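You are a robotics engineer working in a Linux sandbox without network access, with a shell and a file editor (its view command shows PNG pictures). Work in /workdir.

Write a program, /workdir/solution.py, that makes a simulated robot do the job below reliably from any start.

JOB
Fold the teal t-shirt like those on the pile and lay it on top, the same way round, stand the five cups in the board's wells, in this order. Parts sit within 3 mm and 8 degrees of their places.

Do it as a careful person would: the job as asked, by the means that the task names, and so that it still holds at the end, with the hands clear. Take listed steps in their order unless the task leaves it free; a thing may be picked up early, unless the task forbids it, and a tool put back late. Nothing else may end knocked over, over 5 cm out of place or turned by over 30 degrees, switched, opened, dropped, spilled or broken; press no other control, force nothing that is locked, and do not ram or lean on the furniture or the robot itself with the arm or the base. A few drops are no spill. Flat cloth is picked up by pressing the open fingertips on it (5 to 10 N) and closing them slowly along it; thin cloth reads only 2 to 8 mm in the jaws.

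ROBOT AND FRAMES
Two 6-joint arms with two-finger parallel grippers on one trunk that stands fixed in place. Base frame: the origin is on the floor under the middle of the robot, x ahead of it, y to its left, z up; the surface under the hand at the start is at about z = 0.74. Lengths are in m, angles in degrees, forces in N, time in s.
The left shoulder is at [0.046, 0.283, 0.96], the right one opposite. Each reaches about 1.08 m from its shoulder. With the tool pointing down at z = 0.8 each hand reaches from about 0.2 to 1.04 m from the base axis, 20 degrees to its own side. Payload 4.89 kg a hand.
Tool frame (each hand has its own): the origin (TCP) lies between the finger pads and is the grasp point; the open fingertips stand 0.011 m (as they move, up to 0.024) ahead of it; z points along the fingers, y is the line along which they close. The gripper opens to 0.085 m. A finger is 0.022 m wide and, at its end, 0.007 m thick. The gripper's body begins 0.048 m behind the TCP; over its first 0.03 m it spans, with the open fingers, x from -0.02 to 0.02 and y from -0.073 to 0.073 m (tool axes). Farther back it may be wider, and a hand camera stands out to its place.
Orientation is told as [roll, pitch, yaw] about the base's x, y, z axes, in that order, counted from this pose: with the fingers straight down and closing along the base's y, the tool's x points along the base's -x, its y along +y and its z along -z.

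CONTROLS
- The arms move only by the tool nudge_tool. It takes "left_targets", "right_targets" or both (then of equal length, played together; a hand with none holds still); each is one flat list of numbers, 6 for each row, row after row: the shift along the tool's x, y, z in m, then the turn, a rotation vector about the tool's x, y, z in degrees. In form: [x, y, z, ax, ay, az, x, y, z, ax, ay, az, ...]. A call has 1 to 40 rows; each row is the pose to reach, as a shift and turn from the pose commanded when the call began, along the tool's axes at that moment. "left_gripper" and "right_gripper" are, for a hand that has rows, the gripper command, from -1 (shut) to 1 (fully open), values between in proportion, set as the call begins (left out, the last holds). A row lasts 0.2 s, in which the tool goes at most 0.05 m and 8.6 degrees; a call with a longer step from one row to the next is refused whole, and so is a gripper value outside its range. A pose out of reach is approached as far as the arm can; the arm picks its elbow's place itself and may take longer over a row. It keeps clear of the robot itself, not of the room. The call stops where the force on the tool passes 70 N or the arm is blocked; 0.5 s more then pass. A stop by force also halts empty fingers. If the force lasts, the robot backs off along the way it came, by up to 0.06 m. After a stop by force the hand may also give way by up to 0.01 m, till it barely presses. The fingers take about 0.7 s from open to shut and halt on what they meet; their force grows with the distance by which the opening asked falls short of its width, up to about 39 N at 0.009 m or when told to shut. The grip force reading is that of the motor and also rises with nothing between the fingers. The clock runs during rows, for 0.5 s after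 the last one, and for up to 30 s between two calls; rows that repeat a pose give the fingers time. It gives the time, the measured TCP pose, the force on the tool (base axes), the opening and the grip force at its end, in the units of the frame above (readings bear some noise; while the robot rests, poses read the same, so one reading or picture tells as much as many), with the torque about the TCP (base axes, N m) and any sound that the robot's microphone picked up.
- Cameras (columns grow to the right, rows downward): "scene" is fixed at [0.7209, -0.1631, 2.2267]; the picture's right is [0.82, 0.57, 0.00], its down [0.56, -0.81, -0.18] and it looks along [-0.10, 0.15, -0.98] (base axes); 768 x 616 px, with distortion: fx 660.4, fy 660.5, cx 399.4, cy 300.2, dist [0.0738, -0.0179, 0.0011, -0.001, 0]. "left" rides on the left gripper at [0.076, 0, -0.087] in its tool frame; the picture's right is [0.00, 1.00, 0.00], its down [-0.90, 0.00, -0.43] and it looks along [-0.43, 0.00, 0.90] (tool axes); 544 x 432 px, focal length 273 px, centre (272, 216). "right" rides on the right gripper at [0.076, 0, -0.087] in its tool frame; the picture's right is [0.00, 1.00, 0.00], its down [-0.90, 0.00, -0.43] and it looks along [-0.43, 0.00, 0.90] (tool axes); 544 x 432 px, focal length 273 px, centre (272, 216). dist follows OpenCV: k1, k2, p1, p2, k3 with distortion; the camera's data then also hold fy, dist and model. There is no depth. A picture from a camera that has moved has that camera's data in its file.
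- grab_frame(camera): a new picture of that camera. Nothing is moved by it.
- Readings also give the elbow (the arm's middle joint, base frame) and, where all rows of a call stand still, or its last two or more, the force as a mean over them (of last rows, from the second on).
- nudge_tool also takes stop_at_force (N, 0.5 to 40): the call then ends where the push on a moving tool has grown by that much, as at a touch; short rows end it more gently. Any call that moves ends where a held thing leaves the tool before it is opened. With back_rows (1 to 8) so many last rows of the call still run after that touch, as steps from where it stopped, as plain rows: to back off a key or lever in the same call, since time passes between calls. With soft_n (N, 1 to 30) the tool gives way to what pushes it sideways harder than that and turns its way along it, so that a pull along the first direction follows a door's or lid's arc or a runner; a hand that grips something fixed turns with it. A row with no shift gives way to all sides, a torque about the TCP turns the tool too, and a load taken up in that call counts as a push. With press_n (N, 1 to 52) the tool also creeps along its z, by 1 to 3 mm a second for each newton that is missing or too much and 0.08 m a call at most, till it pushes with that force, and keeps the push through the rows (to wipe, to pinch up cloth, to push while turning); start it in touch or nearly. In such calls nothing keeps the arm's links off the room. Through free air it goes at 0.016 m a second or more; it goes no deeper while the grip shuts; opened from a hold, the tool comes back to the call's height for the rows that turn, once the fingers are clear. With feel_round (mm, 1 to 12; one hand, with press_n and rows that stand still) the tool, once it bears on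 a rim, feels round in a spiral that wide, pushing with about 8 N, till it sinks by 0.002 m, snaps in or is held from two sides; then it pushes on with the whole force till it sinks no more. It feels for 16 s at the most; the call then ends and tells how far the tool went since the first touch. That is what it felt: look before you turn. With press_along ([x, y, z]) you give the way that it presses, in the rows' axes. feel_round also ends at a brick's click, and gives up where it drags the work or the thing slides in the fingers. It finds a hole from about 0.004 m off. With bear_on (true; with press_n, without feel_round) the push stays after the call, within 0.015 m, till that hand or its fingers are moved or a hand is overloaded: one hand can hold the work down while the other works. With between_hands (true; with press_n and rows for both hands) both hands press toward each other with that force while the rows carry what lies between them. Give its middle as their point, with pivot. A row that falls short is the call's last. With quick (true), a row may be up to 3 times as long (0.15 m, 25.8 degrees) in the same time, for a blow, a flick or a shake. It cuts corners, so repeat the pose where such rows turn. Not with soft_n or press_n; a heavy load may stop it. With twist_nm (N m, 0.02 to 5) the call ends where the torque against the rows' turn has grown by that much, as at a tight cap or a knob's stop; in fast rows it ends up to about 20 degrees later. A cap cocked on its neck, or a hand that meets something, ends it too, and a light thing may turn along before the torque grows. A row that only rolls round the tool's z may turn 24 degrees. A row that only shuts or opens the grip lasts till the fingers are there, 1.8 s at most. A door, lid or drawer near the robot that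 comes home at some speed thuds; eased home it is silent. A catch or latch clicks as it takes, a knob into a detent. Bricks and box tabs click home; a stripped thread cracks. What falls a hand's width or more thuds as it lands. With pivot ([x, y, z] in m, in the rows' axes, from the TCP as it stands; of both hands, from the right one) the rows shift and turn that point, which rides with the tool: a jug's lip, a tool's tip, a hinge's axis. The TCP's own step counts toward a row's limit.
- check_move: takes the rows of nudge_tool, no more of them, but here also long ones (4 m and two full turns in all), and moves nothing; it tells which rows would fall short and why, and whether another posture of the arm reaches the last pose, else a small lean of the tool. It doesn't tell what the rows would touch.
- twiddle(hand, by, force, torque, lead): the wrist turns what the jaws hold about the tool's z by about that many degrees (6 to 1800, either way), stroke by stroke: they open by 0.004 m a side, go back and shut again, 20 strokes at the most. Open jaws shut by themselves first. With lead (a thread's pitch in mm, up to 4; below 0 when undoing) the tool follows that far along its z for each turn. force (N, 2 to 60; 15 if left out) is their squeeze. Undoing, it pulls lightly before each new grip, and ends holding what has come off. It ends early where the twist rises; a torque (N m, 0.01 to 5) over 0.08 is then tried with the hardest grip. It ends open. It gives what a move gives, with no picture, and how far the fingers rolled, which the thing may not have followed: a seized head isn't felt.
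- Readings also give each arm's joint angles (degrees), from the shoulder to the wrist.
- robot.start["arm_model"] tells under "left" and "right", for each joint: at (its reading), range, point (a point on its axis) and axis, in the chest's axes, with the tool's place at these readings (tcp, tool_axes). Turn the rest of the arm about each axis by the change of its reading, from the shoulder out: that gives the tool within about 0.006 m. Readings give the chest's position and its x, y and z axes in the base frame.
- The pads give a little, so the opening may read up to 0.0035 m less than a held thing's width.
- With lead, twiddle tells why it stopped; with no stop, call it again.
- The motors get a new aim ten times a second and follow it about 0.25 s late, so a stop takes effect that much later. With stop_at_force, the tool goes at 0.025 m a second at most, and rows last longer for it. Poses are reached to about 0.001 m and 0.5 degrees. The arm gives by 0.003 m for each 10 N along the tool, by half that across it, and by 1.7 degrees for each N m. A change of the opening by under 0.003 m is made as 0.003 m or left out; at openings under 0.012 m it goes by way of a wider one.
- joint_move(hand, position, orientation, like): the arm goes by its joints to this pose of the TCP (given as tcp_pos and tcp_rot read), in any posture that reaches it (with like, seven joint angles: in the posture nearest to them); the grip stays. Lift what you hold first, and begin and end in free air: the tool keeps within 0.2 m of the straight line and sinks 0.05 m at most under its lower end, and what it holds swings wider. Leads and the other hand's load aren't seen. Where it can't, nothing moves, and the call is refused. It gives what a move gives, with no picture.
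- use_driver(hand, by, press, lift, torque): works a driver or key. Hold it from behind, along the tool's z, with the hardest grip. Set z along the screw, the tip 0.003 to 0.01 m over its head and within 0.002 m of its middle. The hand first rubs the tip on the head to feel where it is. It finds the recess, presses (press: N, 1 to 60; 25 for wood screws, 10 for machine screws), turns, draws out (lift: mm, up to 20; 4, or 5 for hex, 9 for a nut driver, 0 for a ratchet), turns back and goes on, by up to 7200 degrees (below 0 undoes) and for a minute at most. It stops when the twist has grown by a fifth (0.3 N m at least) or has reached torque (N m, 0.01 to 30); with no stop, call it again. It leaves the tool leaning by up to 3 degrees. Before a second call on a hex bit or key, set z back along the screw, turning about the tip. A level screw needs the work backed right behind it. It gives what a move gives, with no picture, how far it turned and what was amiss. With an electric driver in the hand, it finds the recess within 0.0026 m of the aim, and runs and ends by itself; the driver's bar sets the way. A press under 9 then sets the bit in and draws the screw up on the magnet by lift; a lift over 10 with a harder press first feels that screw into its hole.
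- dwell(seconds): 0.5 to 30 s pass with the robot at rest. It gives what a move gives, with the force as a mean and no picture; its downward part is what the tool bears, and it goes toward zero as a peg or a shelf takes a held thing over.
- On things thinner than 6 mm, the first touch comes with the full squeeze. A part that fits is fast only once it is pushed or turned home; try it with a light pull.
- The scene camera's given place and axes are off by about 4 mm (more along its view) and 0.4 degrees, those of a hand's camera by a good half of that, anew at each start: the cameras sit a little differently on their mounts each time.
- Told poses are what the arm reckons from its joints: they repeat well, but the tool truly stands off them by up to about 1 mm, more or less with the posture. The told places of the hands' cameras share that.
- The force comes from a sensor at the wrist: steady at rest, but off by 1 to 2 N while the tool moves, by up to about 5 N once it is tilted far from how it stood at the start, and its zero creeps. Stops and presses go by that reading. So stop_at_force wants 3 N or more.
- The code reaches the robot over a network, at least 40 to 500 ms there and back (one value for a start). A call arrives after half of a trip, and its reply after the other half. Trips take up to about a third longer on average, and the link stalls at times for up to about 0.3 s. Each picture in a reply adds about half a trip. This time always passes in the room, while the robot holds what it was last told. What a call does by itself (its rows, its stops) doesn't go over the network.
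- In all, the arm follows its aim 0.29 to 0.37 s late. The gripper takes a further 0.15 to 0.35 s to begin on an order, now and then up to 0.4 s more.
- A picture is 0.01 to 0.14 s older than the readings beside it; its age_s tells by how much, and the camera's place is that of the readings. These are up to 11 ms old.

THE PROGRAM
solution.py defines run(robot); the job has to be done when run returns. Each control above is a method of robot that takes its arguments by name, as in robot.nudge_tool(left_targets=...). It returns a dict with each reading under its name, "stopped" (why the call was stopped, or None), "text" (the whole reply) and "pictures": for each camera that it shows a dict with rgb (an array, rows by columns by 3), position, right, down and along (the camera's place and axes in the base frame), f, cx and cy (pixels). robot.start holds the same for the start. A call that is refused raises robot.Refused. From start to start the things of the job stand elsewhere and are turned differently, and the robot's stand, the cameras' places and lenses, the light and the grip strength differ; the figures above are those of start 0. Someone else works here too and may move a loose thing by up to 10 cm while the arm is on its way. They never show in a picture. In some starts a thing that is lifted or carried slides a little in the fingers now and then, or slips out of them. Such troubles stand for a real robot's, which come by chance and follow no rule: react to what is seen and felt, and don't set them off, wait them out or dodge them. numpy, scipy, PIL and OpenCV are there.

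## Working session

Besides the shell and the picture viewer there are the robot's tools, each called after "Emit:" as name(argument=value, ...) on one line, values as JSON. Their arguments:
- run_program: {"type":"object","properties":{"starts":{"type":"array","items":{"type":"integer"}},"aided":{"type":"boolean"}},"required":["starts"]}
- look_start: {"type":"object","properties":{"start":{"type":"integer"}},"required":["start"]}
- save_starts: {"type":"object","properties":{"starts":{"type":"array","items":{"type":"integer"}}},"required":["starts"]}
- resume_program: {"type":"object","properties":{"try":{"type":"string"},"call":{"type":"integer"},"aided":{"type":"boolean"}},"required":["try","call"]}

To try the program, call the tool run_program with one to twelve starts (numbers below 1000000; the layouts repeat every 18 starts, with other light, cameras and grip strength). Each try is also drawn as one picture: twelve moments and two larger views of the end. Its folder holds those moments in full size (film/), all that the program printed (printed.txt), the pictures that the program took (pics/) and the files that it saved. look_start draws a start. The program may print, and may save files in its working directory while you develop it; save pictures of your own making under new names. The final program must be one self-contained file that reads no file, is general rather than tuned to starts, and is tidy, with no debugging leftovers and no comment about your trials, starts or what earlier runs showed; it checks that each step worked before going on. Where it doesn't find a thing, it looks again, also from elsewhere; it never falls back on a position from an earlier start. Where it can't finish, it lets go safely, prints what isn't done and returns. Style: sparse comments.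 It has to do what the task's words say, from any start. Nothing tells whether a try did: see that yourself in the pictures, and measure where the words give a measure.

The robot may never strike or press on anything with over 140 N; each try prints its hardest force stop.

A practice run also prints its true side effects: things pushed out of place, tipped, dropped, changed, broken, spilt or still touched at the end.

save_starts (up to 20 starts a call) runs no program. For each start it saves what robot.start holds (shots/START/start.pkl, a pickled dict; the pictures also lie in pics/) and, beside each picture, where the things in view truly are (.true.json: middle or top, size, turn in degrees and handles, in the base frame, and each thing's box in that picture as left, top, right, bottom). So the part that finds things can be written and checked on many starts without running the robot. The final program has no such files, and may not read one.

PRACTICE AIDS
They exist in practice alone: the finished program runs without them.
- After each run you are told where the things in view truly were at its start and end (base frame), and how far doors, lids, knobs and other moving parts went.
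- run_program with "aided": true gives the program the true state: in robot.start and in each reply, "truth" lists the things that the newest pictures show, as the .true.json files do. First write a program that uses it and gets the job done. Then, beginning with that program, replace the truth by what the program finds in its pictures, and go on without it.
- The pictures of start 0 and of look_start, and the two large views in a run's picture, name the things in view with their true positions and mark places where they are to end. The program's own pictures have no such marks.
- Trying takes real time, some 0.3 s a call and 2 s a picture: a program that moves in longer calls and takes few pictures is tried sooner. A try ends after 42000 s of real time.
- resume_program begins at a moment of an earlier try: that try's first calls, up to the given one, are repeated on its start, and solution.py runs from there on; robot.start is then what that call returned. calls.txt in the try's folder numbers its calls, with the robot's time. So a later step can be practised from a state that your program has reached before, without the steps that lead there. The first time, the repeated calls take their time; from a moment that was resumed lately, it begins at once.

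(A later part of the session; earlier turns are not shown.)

View /workdir/v/a.jpg

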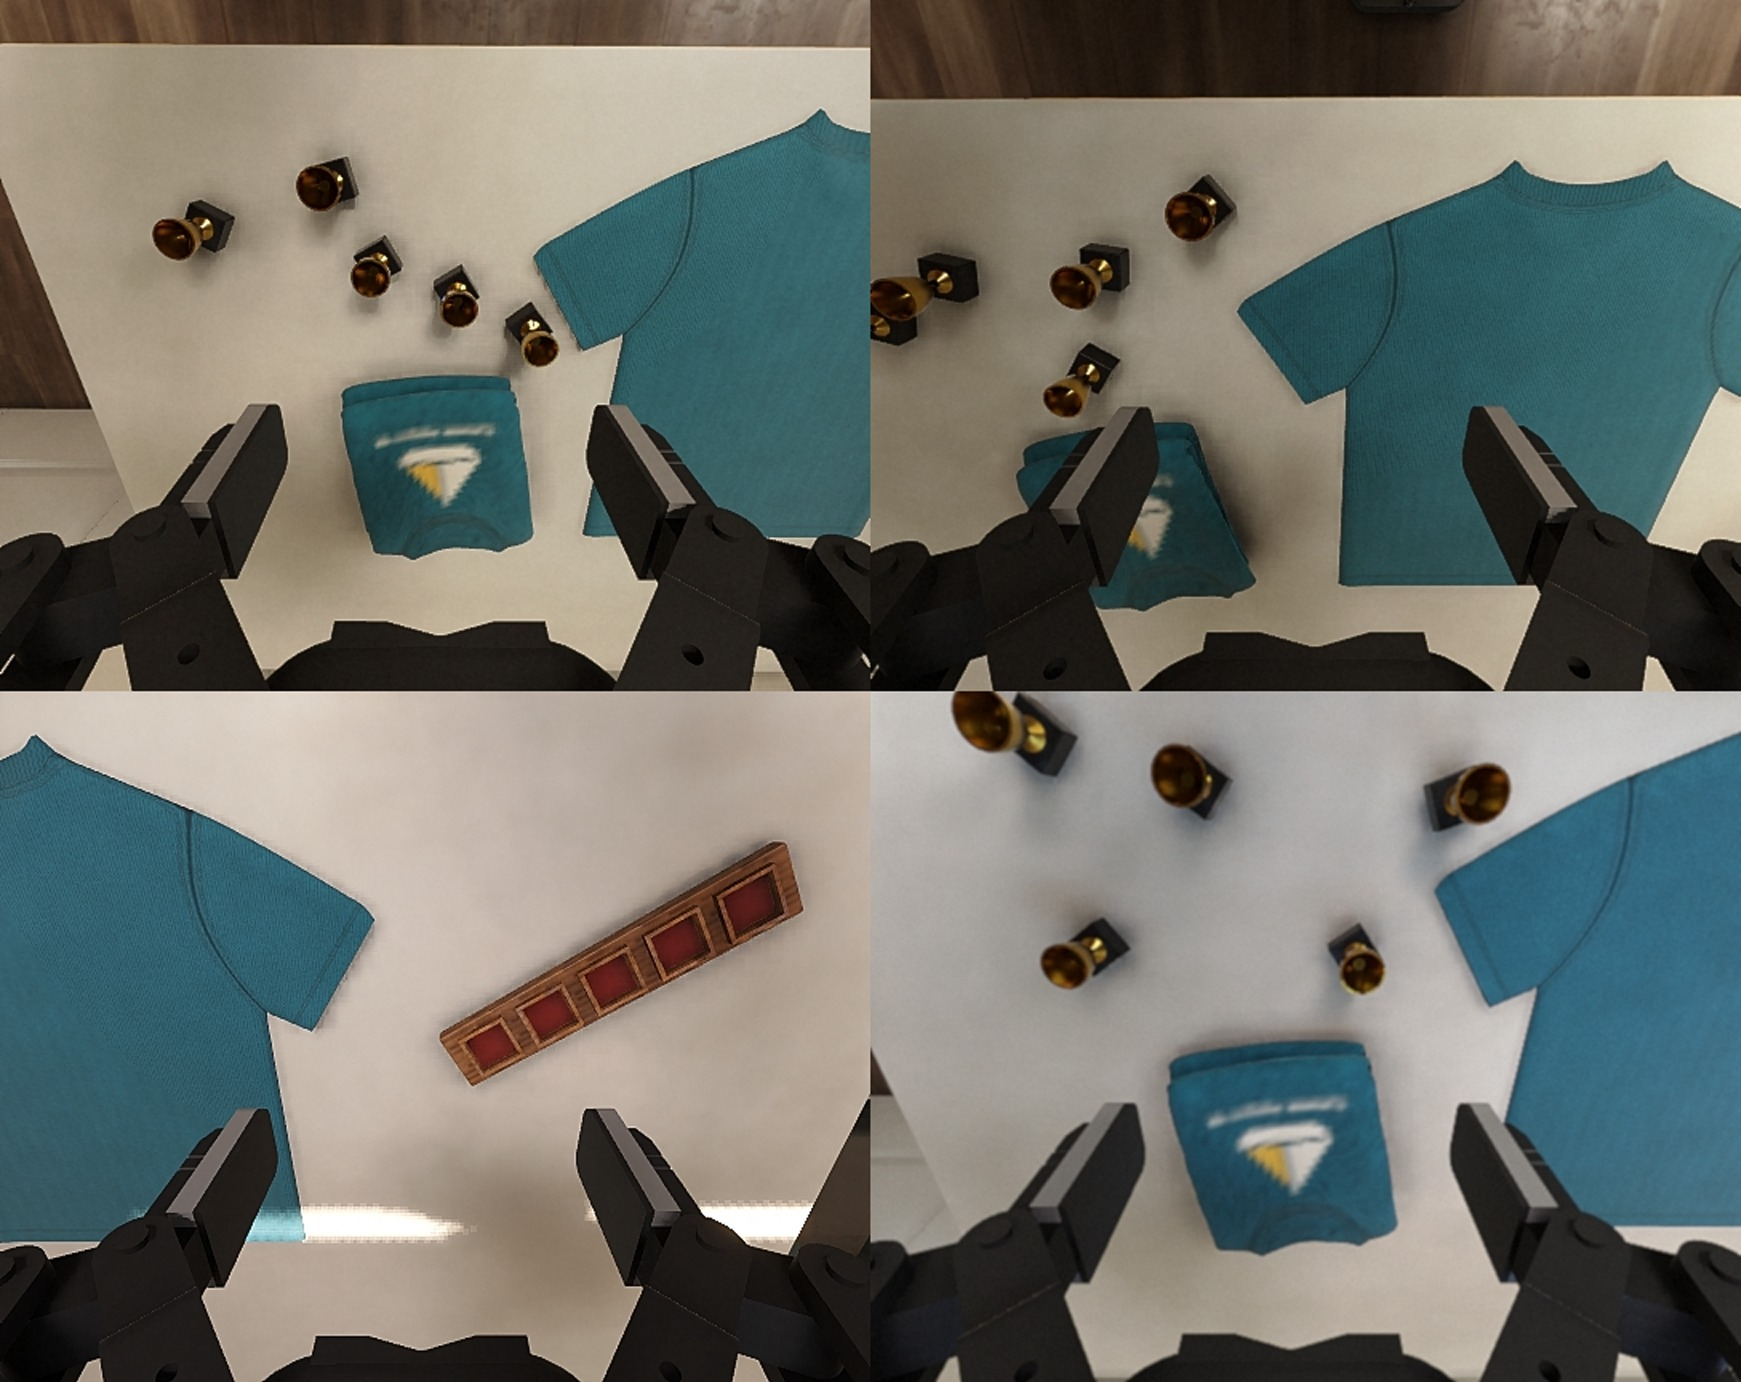

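```bash
mkdir -p /workdir/dev && cd /workdir/dev && cat > base.py <<'EOF'
import numpy as np
import cv2
from scipy.spatial.transform import Rotation as Rot

DOWN = np.diag([-1.0, 1.0, -1.0])
UP = np.array([0.0, 0.0, 1.0])
SIDES = ("left", "right")


def rotv(v):
    return Rot.from_rotvec(np.asarray(v, float), degrees=True).as_matrix()


def vec_of(R):
    return Rot.from_matrix(R).as_rotvec(degrees=True)


def unit(v):
    v = np.asarray(v, float)
    return v / np.linalg.norm(v)


def heading(deg):
    return np.array([np.cos(np.radians(deg)), np.sin(np.radians(deg)), 0.0])


def tool(yaw=0.0, lean=0.0):
    """Fingers down, turned by yaw, then tipped about their closing line so that they point ahead."""
    return rotv([0, 0, yaw]) @ rotv([0, -lean, 0]) @ DOWN


def blend(a, b, t):
    return a[0] + t * (b[0] - a[0]), a[1] @ rotv(t * vec_of(a[1].T @ b[1]))


class Rig:
    def __init__(self, robot):
        self.robot = robot
        self.last = robot.start
        self.aim = {s: self.pose(s) for s in SIDES}

    def pose(self, side):
        rpy = self.last[side + "_tcp_rot"]
        return (np.array(self.last[side + "_tcp_pos"], float),
                Rot.from_euler("xyz", rpy, degrees=True).as_matrix() @ DOWN)

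    def width(self, side):
        return self.last[side + "_gripper_width"]

    def force(self, side):
        return np.array(self.last[side + "_ft_force"], float)

    def send(self, rows, grip=None, **opts):
        args = dict(opts)
        for side, poses in rows.items():
            p0, R0 = self.aim[side]
            args[side + "_targets"] = [float(x) for p, R in poses for x in (*(R0.T @ (p - p0)), *vec_of(R0.T @ R))]
            if grip and side in grip:
                args[side + "_gripper"] = float(np.clip(grip[side] / 0.0425 - 1, -1, 1))
        self.last = self.robot.nudge_tool(**args)
        for side, poses in rows.items():
            p, R = self.pose(side)
            off = np.linalg.norm(p - poses[-1][0])
            self.aim[side] = (p, R) if self.last["stopped"] or "press_n" in opts or off > 0.008 else poses[-1]
        return self.last["stopped"]

    def follow(self, paths, step=0.045, turn=8.0, grip=None, hold=0, **opts):
        """Run the hands through equally long lists of poses."""
        rows = {s: [] for s in paths}
        prev = {s: self.aim[s] for s in paths}
        for k in range(len(next(iter(paths.values())))):
            n = 1
            for s in paths:
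                a, b = prev[s], paths[s][k]
                n = max(n, np.linalg.norm(b[0] - a[0]) / step, np.linalg.norm(vec_of(a[1].T @ b[1])) / turn)
            n = int(np.ceil(n))
            for s in paths:
                rows[s] += [blend(prev[s], paths[s][k], (i + 1) / n) for i in range(n)]
                prev[s] = paths[s][k]
        for s in paths:
            rows[s] += [prev[s]] * hold
        for i in range(0, len(next(iter(rows.values()))), 40):
            stopped = self.send({s: r[i:i + 40] for s, r in rows.items()}, grip if i == 0 else None, **opts)
            if stopped:
                return stopped
        return None

    def go(self, side, p, R=None, grip=None, **opts):
        R = self.aim[side][1] if R is None else R
        return self.follow({side: [(np.array(p, float), R)]}, grip=None if grip is None else {side: grip}, **opts)

    def look(self, camera):
        return self.robot.grab_frame(camera=camera)["pictures"][camera]
EOF
cat > e1.py <<'EOF'
import time
def st(g,tag,s):
    r=g.last
    print(f"{tag}: t={r['time_s']} p={r[s+'_tcp_pos']} rot={r[s+'_tcp_rot']} F={r[s+'_ft_force']} w={r[s+'_gripper_width']} gf={r[s+'_grasp_force']} stop={r['stopped']} pics={list(r.get('pictures',{}))} wall={time.time()-T0:.1f}",flush=True)
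def run(robot):
    global T0
    T0=time.time()
    g=Rig(robot)
    print([t for t in robot.start['truth'] if t['name']=='teal t-shirt'])
    s='left'
    g.follow({'left':[(np.array([0.60,0.21,0.80]),tool(0))],'right':[(np.array([0.60,0.0,0.85]),tool(0,0))]},grip={'left':0.04,'right':0.085}); st(g,'above',s)
    print(g.last['text'])
    g.go(s,[0.60,0.21,0.77]); st(g,'near',s)
    g.go(s,[0.60,0.21,0.75],stop_at_force=4,step=0.004); st(g,'touch',s)
    g.follow({s:[g.aim[s]]},hold=4,press_n=7); st(g,'press',s)
    g.look('left')
    for w in (0.03,0.02,0.012,0.0):
        g.follow({s:[g.aim[s]]},hold=2,press_n=7,grip={s:w}); st(g,'close',s)
    print(g.last['text'])
    g.look('left')
    p=g.aim[s][0]
    g.go(s,p+[0,0,0.04],step=0.01); st(g,'lift',s)
    g.look('left');g.look('scene')
    g.go(s,p+[0,-0.05,0.10],step=0.02); st(g,'lift',s)
    g.follow({'right':[(np.array([0.62,-0.12,0.85]),tool(80,30))]})
    g.look('left');g.look('right');r=robot.grab_frame(camera='scene')
    print(r['truth'])
    print(r.keys())
EOF
cat > ../mk.sh <<'EOF'
#!/bin/bash
cd /workdir/dev; cat "$@" > ../solution.py; python3 -m py_compile ../solution.py && echo built
EOF
chmod +x ../mk.sh; ../mk.sh base.py e1.py
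```

```text
built
```

Emit:
run_program(starts=[1], aided=true)

```text
start 1: the program ran to its end; ended at 25 s after 18 calls; force stops 0; side effects: prize tee is still touched; picture: runs/003_start1/film.png
truly, at the start (base frame, m): teal t-shirt middle [0.684, 0.0, 0.742], its own corners (two of the hem, then the upper outer ends) [[0.916, 0.166, 0.742], [0.915, -0.167, 0.742], [0.569, -0.253, 0.743], [0.569, 0.252, 0.743]], the middle of its top edge [0.481, 0.0, 0.742], 100% lying open; prize board middle [0.714, 0.39, 0.75], turned -142.0 degrees; prize cup middle [0.494, -0.275, 0.771], turned -141.0 degrees; prize cup middle [0.628, -0.385, 0.771], turned 145.0 degrees; prize cup middle [0.54, -0.357, 0.771], turned -99.0 degrees; prize cup middle [0.583, -0.543, 0.771], turned -109.0 degrees; prize cup middle [0.547, -0.48, 0.771], turned -103.0 degrees; folded teal t-shirt middle [0.807, -0.363, 0.771], turned -77.0 degrees; folded teal t-shirt middle [0.803, -0.37, 0.75], turned -79.0 degrees
truly, at the end (base frame, m): teal t-shirt middle [0.677, 0.012, 0.755], its own corners (two of the hem, then the upper outer ends) [[0.902, 0.183, 0.743], [0.904, -0.151, 0.742], [0.557, -0.23, 0.742], [0.579, 0.185, 0.825]], the middle of its top edge [0.479, 0.026, 0.742], 95% lying open; prize board middle [0.714, 0.39, 0.75], turned -142.0 degrees; prize cup middle [0.628, -0.385, 0.771], turned 145.0 degrees; prize cup middle [0.54, -0.357, 0.771], turned -99.0 degrees; prize cup middle [0.583, -0.543, 0.771], turned -109.0 degrees; prize cup middle [0.547, -0.48, 0.771], turned -103.0 degrees; folded teal t-shirt middle [0.807, -0.363, 0.771], turned -77.0 degrees; folded teal t-shirt middle [0.803, -0.37, 0.75], turned -79.0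 degrees
me_s: 17.6
left_tcp_pos: [0.6001, 0.2104, 0.7669]
left_tcp_rot: [0.1, -0.4, 0.0]
left_ft_force: [0.7, -0.1, 7.1]
left_mean force: [0.59, -0.15, 7.06]
left_ft_torque: [0.0, 0.05, -0.02]
left_gripper_width: 0.0036
left_grasp_force: 14.6
left_joint angles: [7.9, 32.0, 0.0, 110.8, 143.2, 90.2, 8.0]
left_elbow: [0.282, 0.3821, 1.32]
right_tcp_pos: [0.5998, 0.0004, 0.8506]
right_tcp_rot: [-0.1, 0.0, -0.1]
right_ft_force: [-0.3, 0.3, 0.2]
right_mean force: [-0.25, 0.32, 0.14]
right_ft_torque: [-0.04, -0.05, 0.01]
right_gripper_width: 0.0852
right_grasp_force: 0.0
right_joint angles: [26.7, 35.0, 0.0, 88.3, 123.3, 90.1, 26.7]
right_elbow: [0.275, -0.3041, 1.3079]
left joints allow a turn about the tool's z of: [180.0, -160.0]
chest position: [-0.0, -0.0001, 0.96]
chest axes: [[1.0, 0.0, 0.0001], [0.0, 1.0, 0.0001], [-0.0001, -0.0001, 1.0]]
lift: t=19.5 p=[0.5997, 0.2103, 0.8042] rot=[0.2, 0.2, 0.0] F=[0.8, -0.1, -0.1] w=0.0036 gf=14.7 stop=None pics=[] wall=150.6
lift: t=21.3 p=[0.601, 0.1603, 0.8644] rot=[0.2, 0.2, 0.1] F=[0.3, 0.4, -0.1] w=0.0036 gf=14.8 stop=None pics=[] wall=165.1
[{'name': 'teal t-shirt', 'centre': [0.677, 0.012, 0.755], 'corners': [[0.904, -0.151, 0.742], [0.902, 0.183, 0.743], [0.525, 0.162, 0.802], [0.557, -0.23, 0.742]], 'top_z': 0.853, 'own_corners': [[0.902, 0.183, 0.743], [0.904, -0.151, 0.742], [0.557, -0.23, 0.742], [0.579, 0.184, 0.825]], 'lies_open': 0.95, 'neck': [0.479, 0.026, 0.742]}, {'name': 'prize board', 'centre': [0.714, 0.39, 0.75], 'size': [0.054, 0.275, 0.02], 'yaw': -142.0, 'tilt': 0, 'foot_top_z': [0.74, 0.76]}, {'name': 'prize cup', 'centre': [0.628, -0.385, 0.771], 'size': [0.03, 0.03, 0.062], 'yaw': 145.0, 'tilt': 0, 'foot_top_z': [0.74, 0.802]}, {'name': 'prize cup', 'centre': [0.54, -0.357, 0.771], 'size': [0.03, 0.03,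 0.062], 'yaw': -99.0, 'tilt': 0, 'foot_top_z': [0.74, 0.802]}, {'name': 'prize cup', 'centre': [0.583, -0.543, 0.771], 'size': [0.03, 0.03, 0.062], 'yaw': -109.0, 'tilt': 0, 'foot_top_z': [0.74, 0.802]}, {'name': 'prize cup', 'centre': [0.547, -0.48, 0.771], 'size': [0.03, 0.03, 0.062], 'yaw': -103.0, 'tilt': 0, 'foot_top_z': [0.74, 0.802]}, {'name': 'folded teal t-shirt', 'centre': [0.807, -0.363, 0.771], 'size': [0.189, 0.229, 0.021], 'yaw': -77.0, 'tilt': 0, 'foot_top_z': [0.761, 0.781]}, {'name': 'folded teal t-shirt', 'centre': [0.803, -0.37, 0.75], 'size': [0.189, 0.229, 0.021], 'yaw': -79.0, 'tilt': 0, 'foot_top_z': [0.74, 0.761]}]
dict_keys(['stopped', 'text', 'taken', 'truth', 'pictures'])
```

```bash
cd /workdir; ls runs/003_start1 runs/003_start1/pics runs/003_start1/film; grep -E "^(above|near|touch|press|close|lift)" runs/003_start1/printed.txt; cat runs/003_start1/calls.txt | cut -c1-200
```

```text
runs/003_start1:
calls.txt
film
film.png
pics
printed.txt
solution.py

runs/003_start1/film:
00_0s.png
01_6s.png
02_6s.png
03_11s.png
04_11s.png
05_18s.png
06_18s.png
07_20s.png
08_20s.png
09_25s.png
10_25s.png
11_25s.png

runs/003_start1/pics:
000_left.json
000_left.png
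000_right.json
000_right.png
000_scene.json
000_scene.png
006_left.json
006_left.png
013_left.json
013_left.png
015_left.json
015_left.png
016_scene.json
016_scene.png
019_left.json
019_left.png
020_right.json
020_right.png
021_scene.json
021_scene.png
above: t=1.9 p=[0.5999, 0.2102, 0.7995] rot=[-0.1, 0.0, 0.0] F=[0.5, 0.2, 0.7] w=0.0399 gf=0.0 stop=None pics=[] wall=1.1
near: t=2.9 p=[0.6002, 0.21, 0.7702] rot=[0.0, 0.1, 0.0] F=[0.5, 0.0, 0.7] w=0.0399 gf=0.1 stop=None pics=[] wall=2.7
touch: t=4.3 p=[0.5999, 0.2105, 0.7655] rot=[0.0, 0.1, 0.0] F=[0.2, 0.3, 2.5] w=0.0405 gf=0.3 stop=stopped in row 4 (left hand): the force on the tool changed by as much as was asked; the commanded pose now lies on the row's line, as far along as the tool got pics=[] wall=10.1
press: t=6.0 p=[0.6, 0.2105, 0.7651] rot=[0.0, 0.0, 0.0] F=[-0.5, 0.3, 6.2] w=0.0405 gf=0.1 stop=None pics=[] wall=23.4
close: t=7.9 p=[0.6007, 0.2101, 0.7664] rot=[0.1, -0.3, 0.1] F=[1.0, -0.1, 7.4] w=0.0287 gf=1.2 stop=None pics=[] wall=39.5
close: t=9.7 p=[0.6005, 0.2101, 0.7671] rot=[0.1, -0.1, 0.1] F=[0.8, 0.1, 7.1] w=0.0189 gf=1.0 stop=None pics=[] wall=54.3
close: t=11.4 p=[0.6001, 0.2103, 0.7673] rot=[0.1, -0.3, 0.1] F=[1.0, -0.1, 4.8] w=0.01 gf=0.9 stop=None pics=[] wall=68.1
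close: t=17.6 p=[0.6001, 0.2104, 0.7669] rot=[0.1, -0.4, 0.0] F=[0.7, -0.1, 7.1] w=0.0036 gf=14.6 stop=None pics=[] wall=132.8
lift: t=19.5 p=[0.5997, 0.2103, 0.8042] rot=[0.2, 0.2, 0.0] F=[0.8, -0.1, -0.1] w=0.0036 gf=14.7 stop=None pics=[] wall=150.6
lift: t=21.3 p=[0.601, 0.1603, 0.8644] rot=[0.2, 0.2, 0.1] F=[0.3, 0.4, -0.1] w=0.0036 gf=14.8 stop=None pics=[] wall=165.1
1 1.9 s nudge_tool
2 2.9 s nudge_tool
3 4.3 s nudge_tool
4 6.0 s nudge_tool
5 6.1 s grab_frame
6 7.9 s nudge_tool
7 9.7 s nudge_tool
8 11.4 s nudge_tool
9 17.6 s nudge_tool
10 17.6 s grab_frame
11 19.5 s nudge_tool
12 19.6 s grab_frame
13 19.7 s grab_frame
14 21.3 s nudge_tool
15 24.3 s nudge_tool
16 24.4 s grab_frame
17 24.6 s grab_frame
18 24.7 s grab_frame
```

View /workdir/runs/003_start1/film.png

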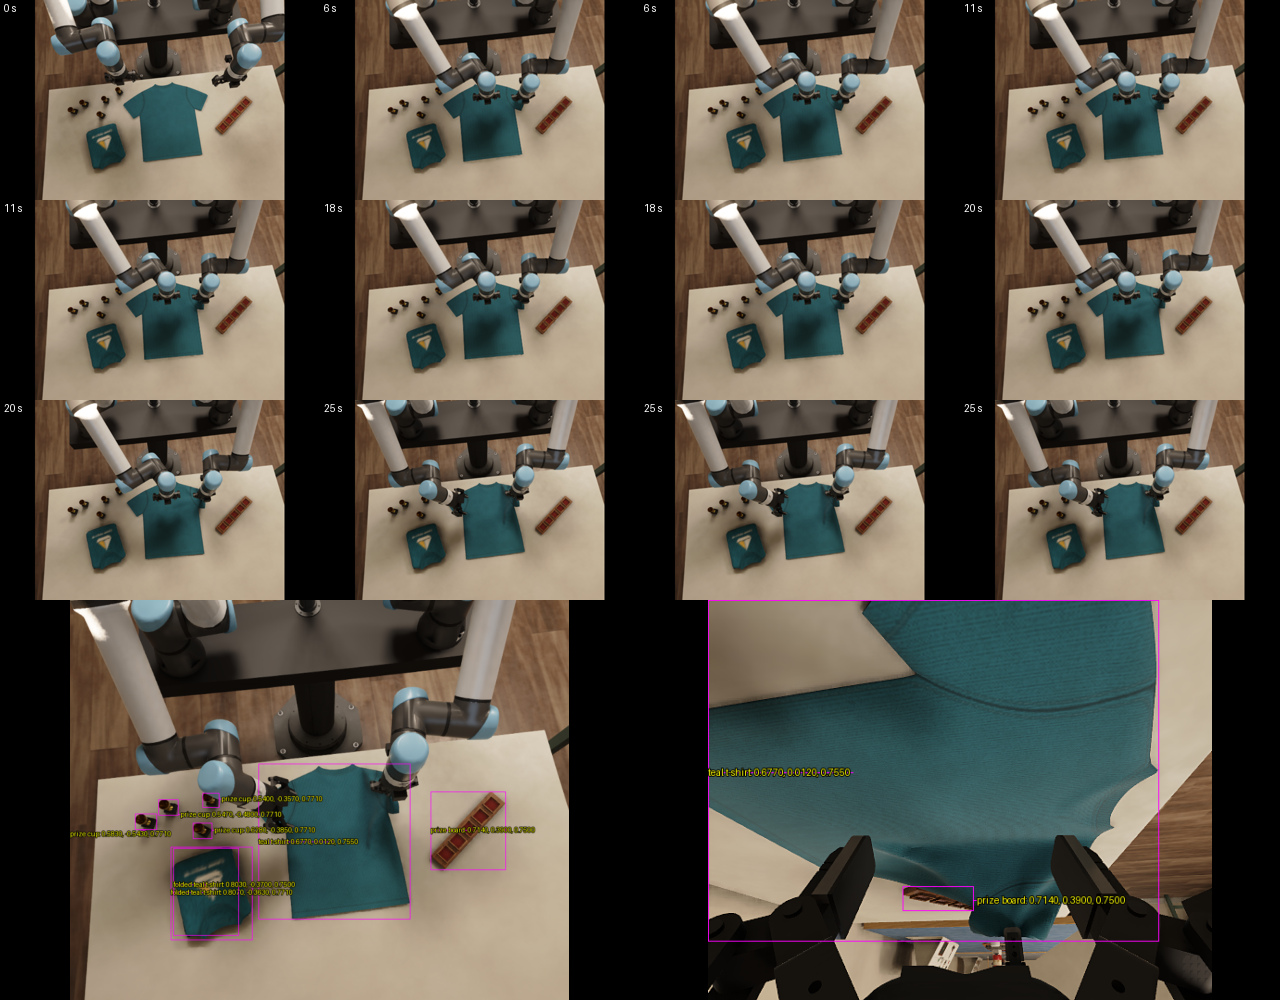

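```bash
cd /workdir
cat > mont.py <<'EOF'
import sys,cv2,numpy as np,glob
# usage: mont.py out cols height files...
out,cols,h=sys.argv[1],int(sys.argv[2]),int(sys.argv[3])
fs=[]
for a in sys.argv[4:]: fs+=sorted(glob.glob(a))
ims=[]
for f in fs:
    im=cv2.imread(f); im=cv2.resize(im,(int(h*1.255),h),interpolation=cv2.INTER_AREA) if abs(im.shape[1]/im.shape[0]-1.255)<.05 else cv2.resize(im,(int(h*im.shape[1]/im.shape[0]),h),interpolation=cv2.INTER_AREA)
    p=f.split('/'); cv2.putText(im,(p[1].split('_')[-1]+' ' if len(p)>2 else '')+p[-1][:-4],(4,14),0,0.5,(0,255,255),1); ims.append(im)
W=max(i.shape[1] for i in ims)
ims=[np.pad(i,((0,0),(0,W-i.shape[1]),(0,0))) for i in ims]
while len(ims)%cols: ims.append(np.zeros_like(ims[0]))
cv2.imwrite(out,np.vstack([np.hstack(ims[i:i+cols]) for i in range(0,len(ims),cols)]),[1,90])
EOF
python3 mont.py v/a.jpg 2 432 'runs/003_start1/pics/0[01][3569]_left.png'
```

```text
(no output)
```

View /workdir/v/a.jpg

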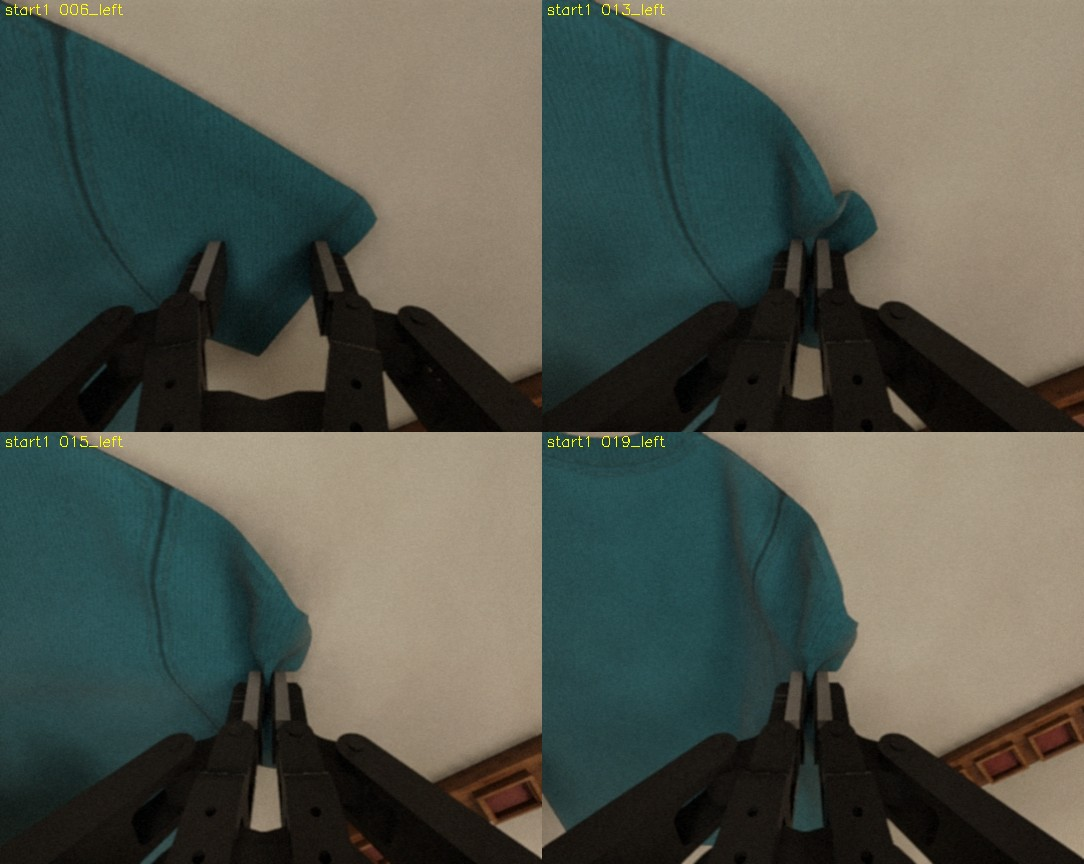

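```bash
cd /workdir/dev && cat > kin.py <<'EOF'


BASE = {"left": np.array([0.06, 0.42, 0.96]), "right": np.array([0.06, -0.42, 0.96])}
UPPER, FORE, OFFSET, WRIST, HAND = 0.425, 0.392, 0.134, 0.1, 0.242


def posture(side, p, R):
    """Wrist places, stretch and last joint angle of the elbow-up arm that holds this pose."""
    m = 1 if side == "left" else -1
    centre = p - HAND * R[:, 2]
    rel = centre - BASE[side]
    az = np.arctan2(rel[1], rel[0]) + m * np.arcsin(min(1, OFFSET / np.hypot(*rel[:2])))
    out = np.array([np.cos(az), np.sin(az), 0])
    n = np.cross(UP, out)
    axis = unit(np.cross(R[:, 2], n))
    wrist2 = centre - WRIST * axis
    wrist1 = wrist2 + m * (OFFSET - 0.007) * n
    r, h = (wrist1 - BASE[side]) @ out, wrist1[2] - BASE[side][2]
    span = np.hypot(r, h)
    rise = np.arctan2(h, r) + np.arccos(np.clip((span ** 2 + UPPER ** 2 - FORE ** 2) / (2 * span * UPPER), -1, 1))
    elbow = BASE[side] + UPPER * (np.cos(rise) * out + np.sin(rise) * UP)
    roll = np.degrees(np.arctan2(axis @ R[:, 1], -axis @ R[:, 0]))
    return dict(span=span, roll=m * roll, centre=centre, wrist1=wrist1, wrist2=wrist2, elbow=elbow, n=m * n)
EOF
cat > cam.py <<'EOF'


def project(pic, pts):
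    d = np.asarray(pts, float) - pic["position"]
    z = np.maximum(d @ pic["along"], 1e-3)
    x, y = d @ pic["right"] / z, d @ pic["down"] / z
    if pic.get("dist") is not None:
        k1, k2, p1, p2, k3 = pic["dist"]
        r2 = np.minimum(x * x + y * y, 2.0)
        k = 1 + r2 * (k1 + r2 * (k2 + r2 * k3))
        x, y = x * k + 2 * p1 * x * y + p2 * (r2 + 2 * x * x), y * k + p1 * (r2 + 2 * y * y) + 2 * p2 * x * y
    return np.stack([pic["f"] * x + pic["cx"] - 0.5, pic.get("fy", pic["f"]) * y + pic["cy"] - 0.5], -1)
EOF
cat > ../top.py <<'EOF'
# usage: top.py out cols x0 x1 y0 y1 px_per_m files...   (top views; x up, y left; 5 cm ticks)
import sys,json,glob,numpy as np,cv2
exec(open('/workdir/dev/cam.py').read())
def load(f):
    p={k:(np.array(v) if isinstance(v,list) else v) for k,v in json.load(open(f[:-4]+'.json')).items()}
    p['rgb']=cv2.imread(f)[...,::-1].copy(); return p
def topview(p,x0,x1,y0,y1,s,z=0.745):
    xs=x1-(np.arange(int((x1-x0)*s))+.5)/s; ys=y1-(np.arange(int((y1-y0)*s))+.5)/s
    X,Y=np.meshgrid(xs,ys,indexing='ij'); uv=project(p,np.stack([X,Y,X*0+z],-1)).astype(np.float32)
    im=cv2.remap(p['rgb'][...,::-1].copy(),uv[...,0],uv[...,1],cv2.INTER_CUBIC)
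    im=(255*(im/255.)**0.75).astype(np.uint8)
    for x in np.arange(np.ceil(x0*20)/20,x1,.05):
        for y in np.arange(np.ceil(y0*20)/20,y1,.05): cv2.circle(im,(int((y1-y)*s),int((x1-x)*s)),1,(0,0,255),-1)
        if round(x*20)%2==0: cv2.putText(im,f'{x:.1f}',(0,int((x1-x)*s)+4),0,.35,(0,0,255),1)
    for y in np.arange(np.ceil(y0*10)/10,y1,.1): cv2.putText(im,f'{y:.1f}',(int((y1-y)*s)-10,im.shape[0]-3),0,.35,(0,0,255),1)
    return im
if __name__=='__main__':
    out,cols=sys.argv[1],int(sys.argv[2]); a=list(map(float,sys.argv[3:8])); ims=[]
    for g in sys.argv[8:]:
        for f in sorted(glob.glob(g)):
            im=topview(load(f),*a); q=f.split('/'); cv2.putText(im,q[1].split('_')[-1]+' '+q[-1][:-4],(30,14),0,.5,(255,0,0),1); ims.append(im)
    while len(ims)%cols: ims.append(np.zeros_like(ims[0]))
    cv2.imwrite(out,np.vstack([np.hstack(ims[i:i+cols]) for i in range(0,len(ims),cols)]),[1,90])
EOF
cd /workdir; cat > /tmp/t.py <<'EOF'
exec(open('dev/base.py').read()+open('dev/kin.py').read())
for s,p,R in [('left',[0.5075, 0.2383, 1.0662],tool()),('right',[0.6323, -0.237, 1.0474],tool()),('left',[0.6001, 0.2104, 0.7669],tool()),('right',[0.6,0,.85],tool())]:
    print(posture(s,np.array(p),R))
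import pickle
print(pickle.dumps(1))
EOF
python3 /tmp/t.py; python3 top.py v/a.jpg 2 0.4 1.0 -0.35 0.35 1100 shots/1/pics/000_scene.png runs/003_start1/pics/021_scene.png
```

```text
{'span': np.float64(0.5037402655056223), 'roll': np.float64(-5.991127288750734), 'centre': array([0.5075, 0.2383, 1.3082]), 'wrist1': array([0.42130175, 0.37504378, 1.3082    ]), 'wrist2': array([0.40804619, 0.24873745, 1.3082    ]), 'elbow': array([0.03963105, 0.42213767, 1.38450623]), 'n': array([ 0.10437445,  0.99453807, -0.        ])}
{'span': np.float64(0.5868747331452343), 'roll': np.float64(-4.845918383063908), 'centre': array([ 0.6323, -0.237 ,  1.2894]), 'wrist1': array([ 0.54338596, -0.37199368,  1.2894    ]), 'wrist2': array([ 0.53265745, -0.24544764,  1.2894    ]), 'elbow': array([ 0.1622405 , -0.4113321 ,  1.37242787]), 'n': array([ 0.08447643, -0.99642548, -0.        ])}
{'span': np.float64(0.46620641689377806), 'roll': np.float64(-7.836676201943795), 'centre': array([0.6001, 0.2104, 1.0089]), 'wrist1': array([0.51835034, 0.34984889, 1.0089    ]), 'wrist2': array([0.50103392, 0.22403497, 1.0089    ]), 'elbow': array([0.2833693 , 0.38925653, 1.32025823]), 'n': array([ 0.13634974,  0.99066076, -0.        ])}
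{'span': np.float64(0.585915832161587), 'roll': np.float64(-26.579065038923684), 'centre': array([0.6  , 0.   , 1.092]), 'wrist1': array([ 0.56739213, -0.15832159,  1.092     ]), 'wrist2': array([ 0.51056822, -0.04474323,  1.092     ]), 'elbow': array([ 0.27804125, -0.3109127 ,  1.30811345]), 'n': array([ 0.44743235, -0.89431778, -0.        ])}
b'\x80\x04K\x01.'
```

View /workdir/v/a.jpg

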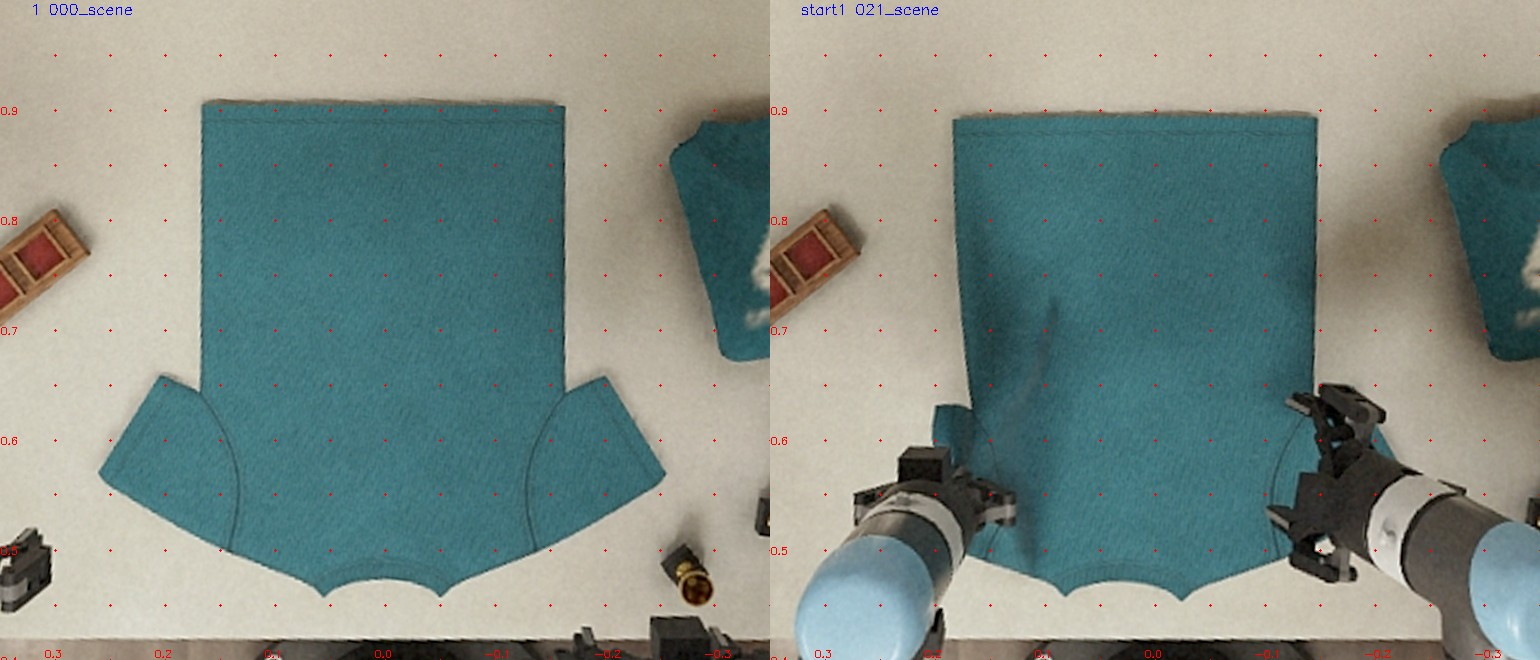

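```bash
cd /workdir/dev && cat > x.py <<'EOF'
import time
T0=time.time()
def st(g,tag,*ss):
    r=g.last
    for s in ss: print(f"{tag} {s[0]}: t={r['time_s']} p={r[s+'_tcp_pos']} rot={r[s+'_tcp_rot']} F={r[s+'_ft_force']} w={r[s+'_gripper_width']} gf={r[s+'_grasp_force']} stop={(r['stopped'] or '')[:150]} wall={time.time()-T0:.0f}",flush=True)
def shirt_truth(r):
    return [t for t in r['truth'] if t['name']=='teal t-shirt'][0]
def at_tip(tip,R):
    low=0.011*abs(R[2,0])
    return (np.array(tip,float)-0.024*R[:,2]+low*UP,R)
def check(g,paths):
    args={}
    for side,poses in paths.items():
        p0,R0=g.aim[side]
        args[side+"_targets"]=[float(x) for p,R in poses for x in (*(R0.T@(p-p0)),*vec_of(R0.T@R))]
    return g.robot.check_move(**args)['text']
PARK={'left':(np.array([0.45,0.45,1.0]),tool()),'right':(np.array([0.45,-0.45,1.0]),tool())}
EOF
cat > e2.py <<'EOF'
def pinch(g,spots,w=0.035):
    g.follow({s:[at_tip(t+[0,0,0.05],R),at_tip(t+[0,0,0.008],R)] for s,(t,R) in spots.items()},grip={s:w for s in spots}); st(g,'near',*spots)
    for s,(t,R) in spots.items():
        al=[float(x) for x in -R[2]]
        g.follow({s:[at_tip(t+[0,0,0.002],R)]},press_n=7,press_along=al); st(g,'press',s)
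        g.follow({s:[g.aim[s]]},press_n=7,press_along=al,grip={s:0.0}); st(g,'shut',s)
def arc(a,b,h,R,n=10,zend=0.012):
    out=[]
    for k in range(1,n+1):
        t=k/n; c=(1-np.cos(np.pi*t))/2
        out.append(at_tip(a+(b-a)*c+UP*(h*np.sin(np.pi*t)+zend*t),R))
    return out
def fold(g,P,jobs,line=0.09):
    spots={s:(P(u,v),R) for s,(u,v,R) in jobs.items()}
    pinch(g,spots)
    paths={}
    for s,(u,v,R) in jobs.items():
        d=abs(v)-line
        paths[s]=arc(P(u,v),P(u,np.sign(v)*(line-d+0.01)),0.75*d,R)
    g.follow({s:p[:5] for s,p in paths.items()}); st(g,'mid',*jobs)
    g.look('scene')
    g.follow({s:p[5:] for s,p in paths.items()}); st(g,'end',*jobs)
    for s in jobs: g.look(s)
    g.follow({s:[g.aim[s]] for s in jobs},grip={s:0.03 for s in jobs},hold=2)
    g.follow({s:[(g.aim[s][0]+[0,0,0.08],g.aim[s][1])] for s in jobs})
    g.follow({s:[PARK[s]] for s in SIDES})
    g.look('scene')
def run(robot):
    g=Rig(robot)
    N=np.array(shirt_truth(robot.start)['neck']); N[2]=0.742
    P=lambda u,v:N+[u,v,0]
    k=round(N[1]*1000)
    if k==0:
        g.follow({'right':[PARK['right']]})
        fold(g,P,{'left':(0.30,0.145,tool())})
        fold(g,P,{'left':(0.10,0.21,tool())})
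    elif k==50:
        jobs={'left':(0.40,0.145,tool(0,25)),'right':(0.10,0.21,tool(35,35))}
        print(check(g,{s:[at_tip(P(u,v),R)] for s,(u,v,R) in jobs.items()}))
        fold(g,P,jobs)
    else:
        g.follow({'right':[PARK['right']]})
        fold(g,P,{'left':(0.13,0.19,tool())})
        fold(g,P,{'left':(0.38,0.145,tool(0,20))})
EOF
../mk.sh base.py kin.py x.py e2.py
```

```text
built
```

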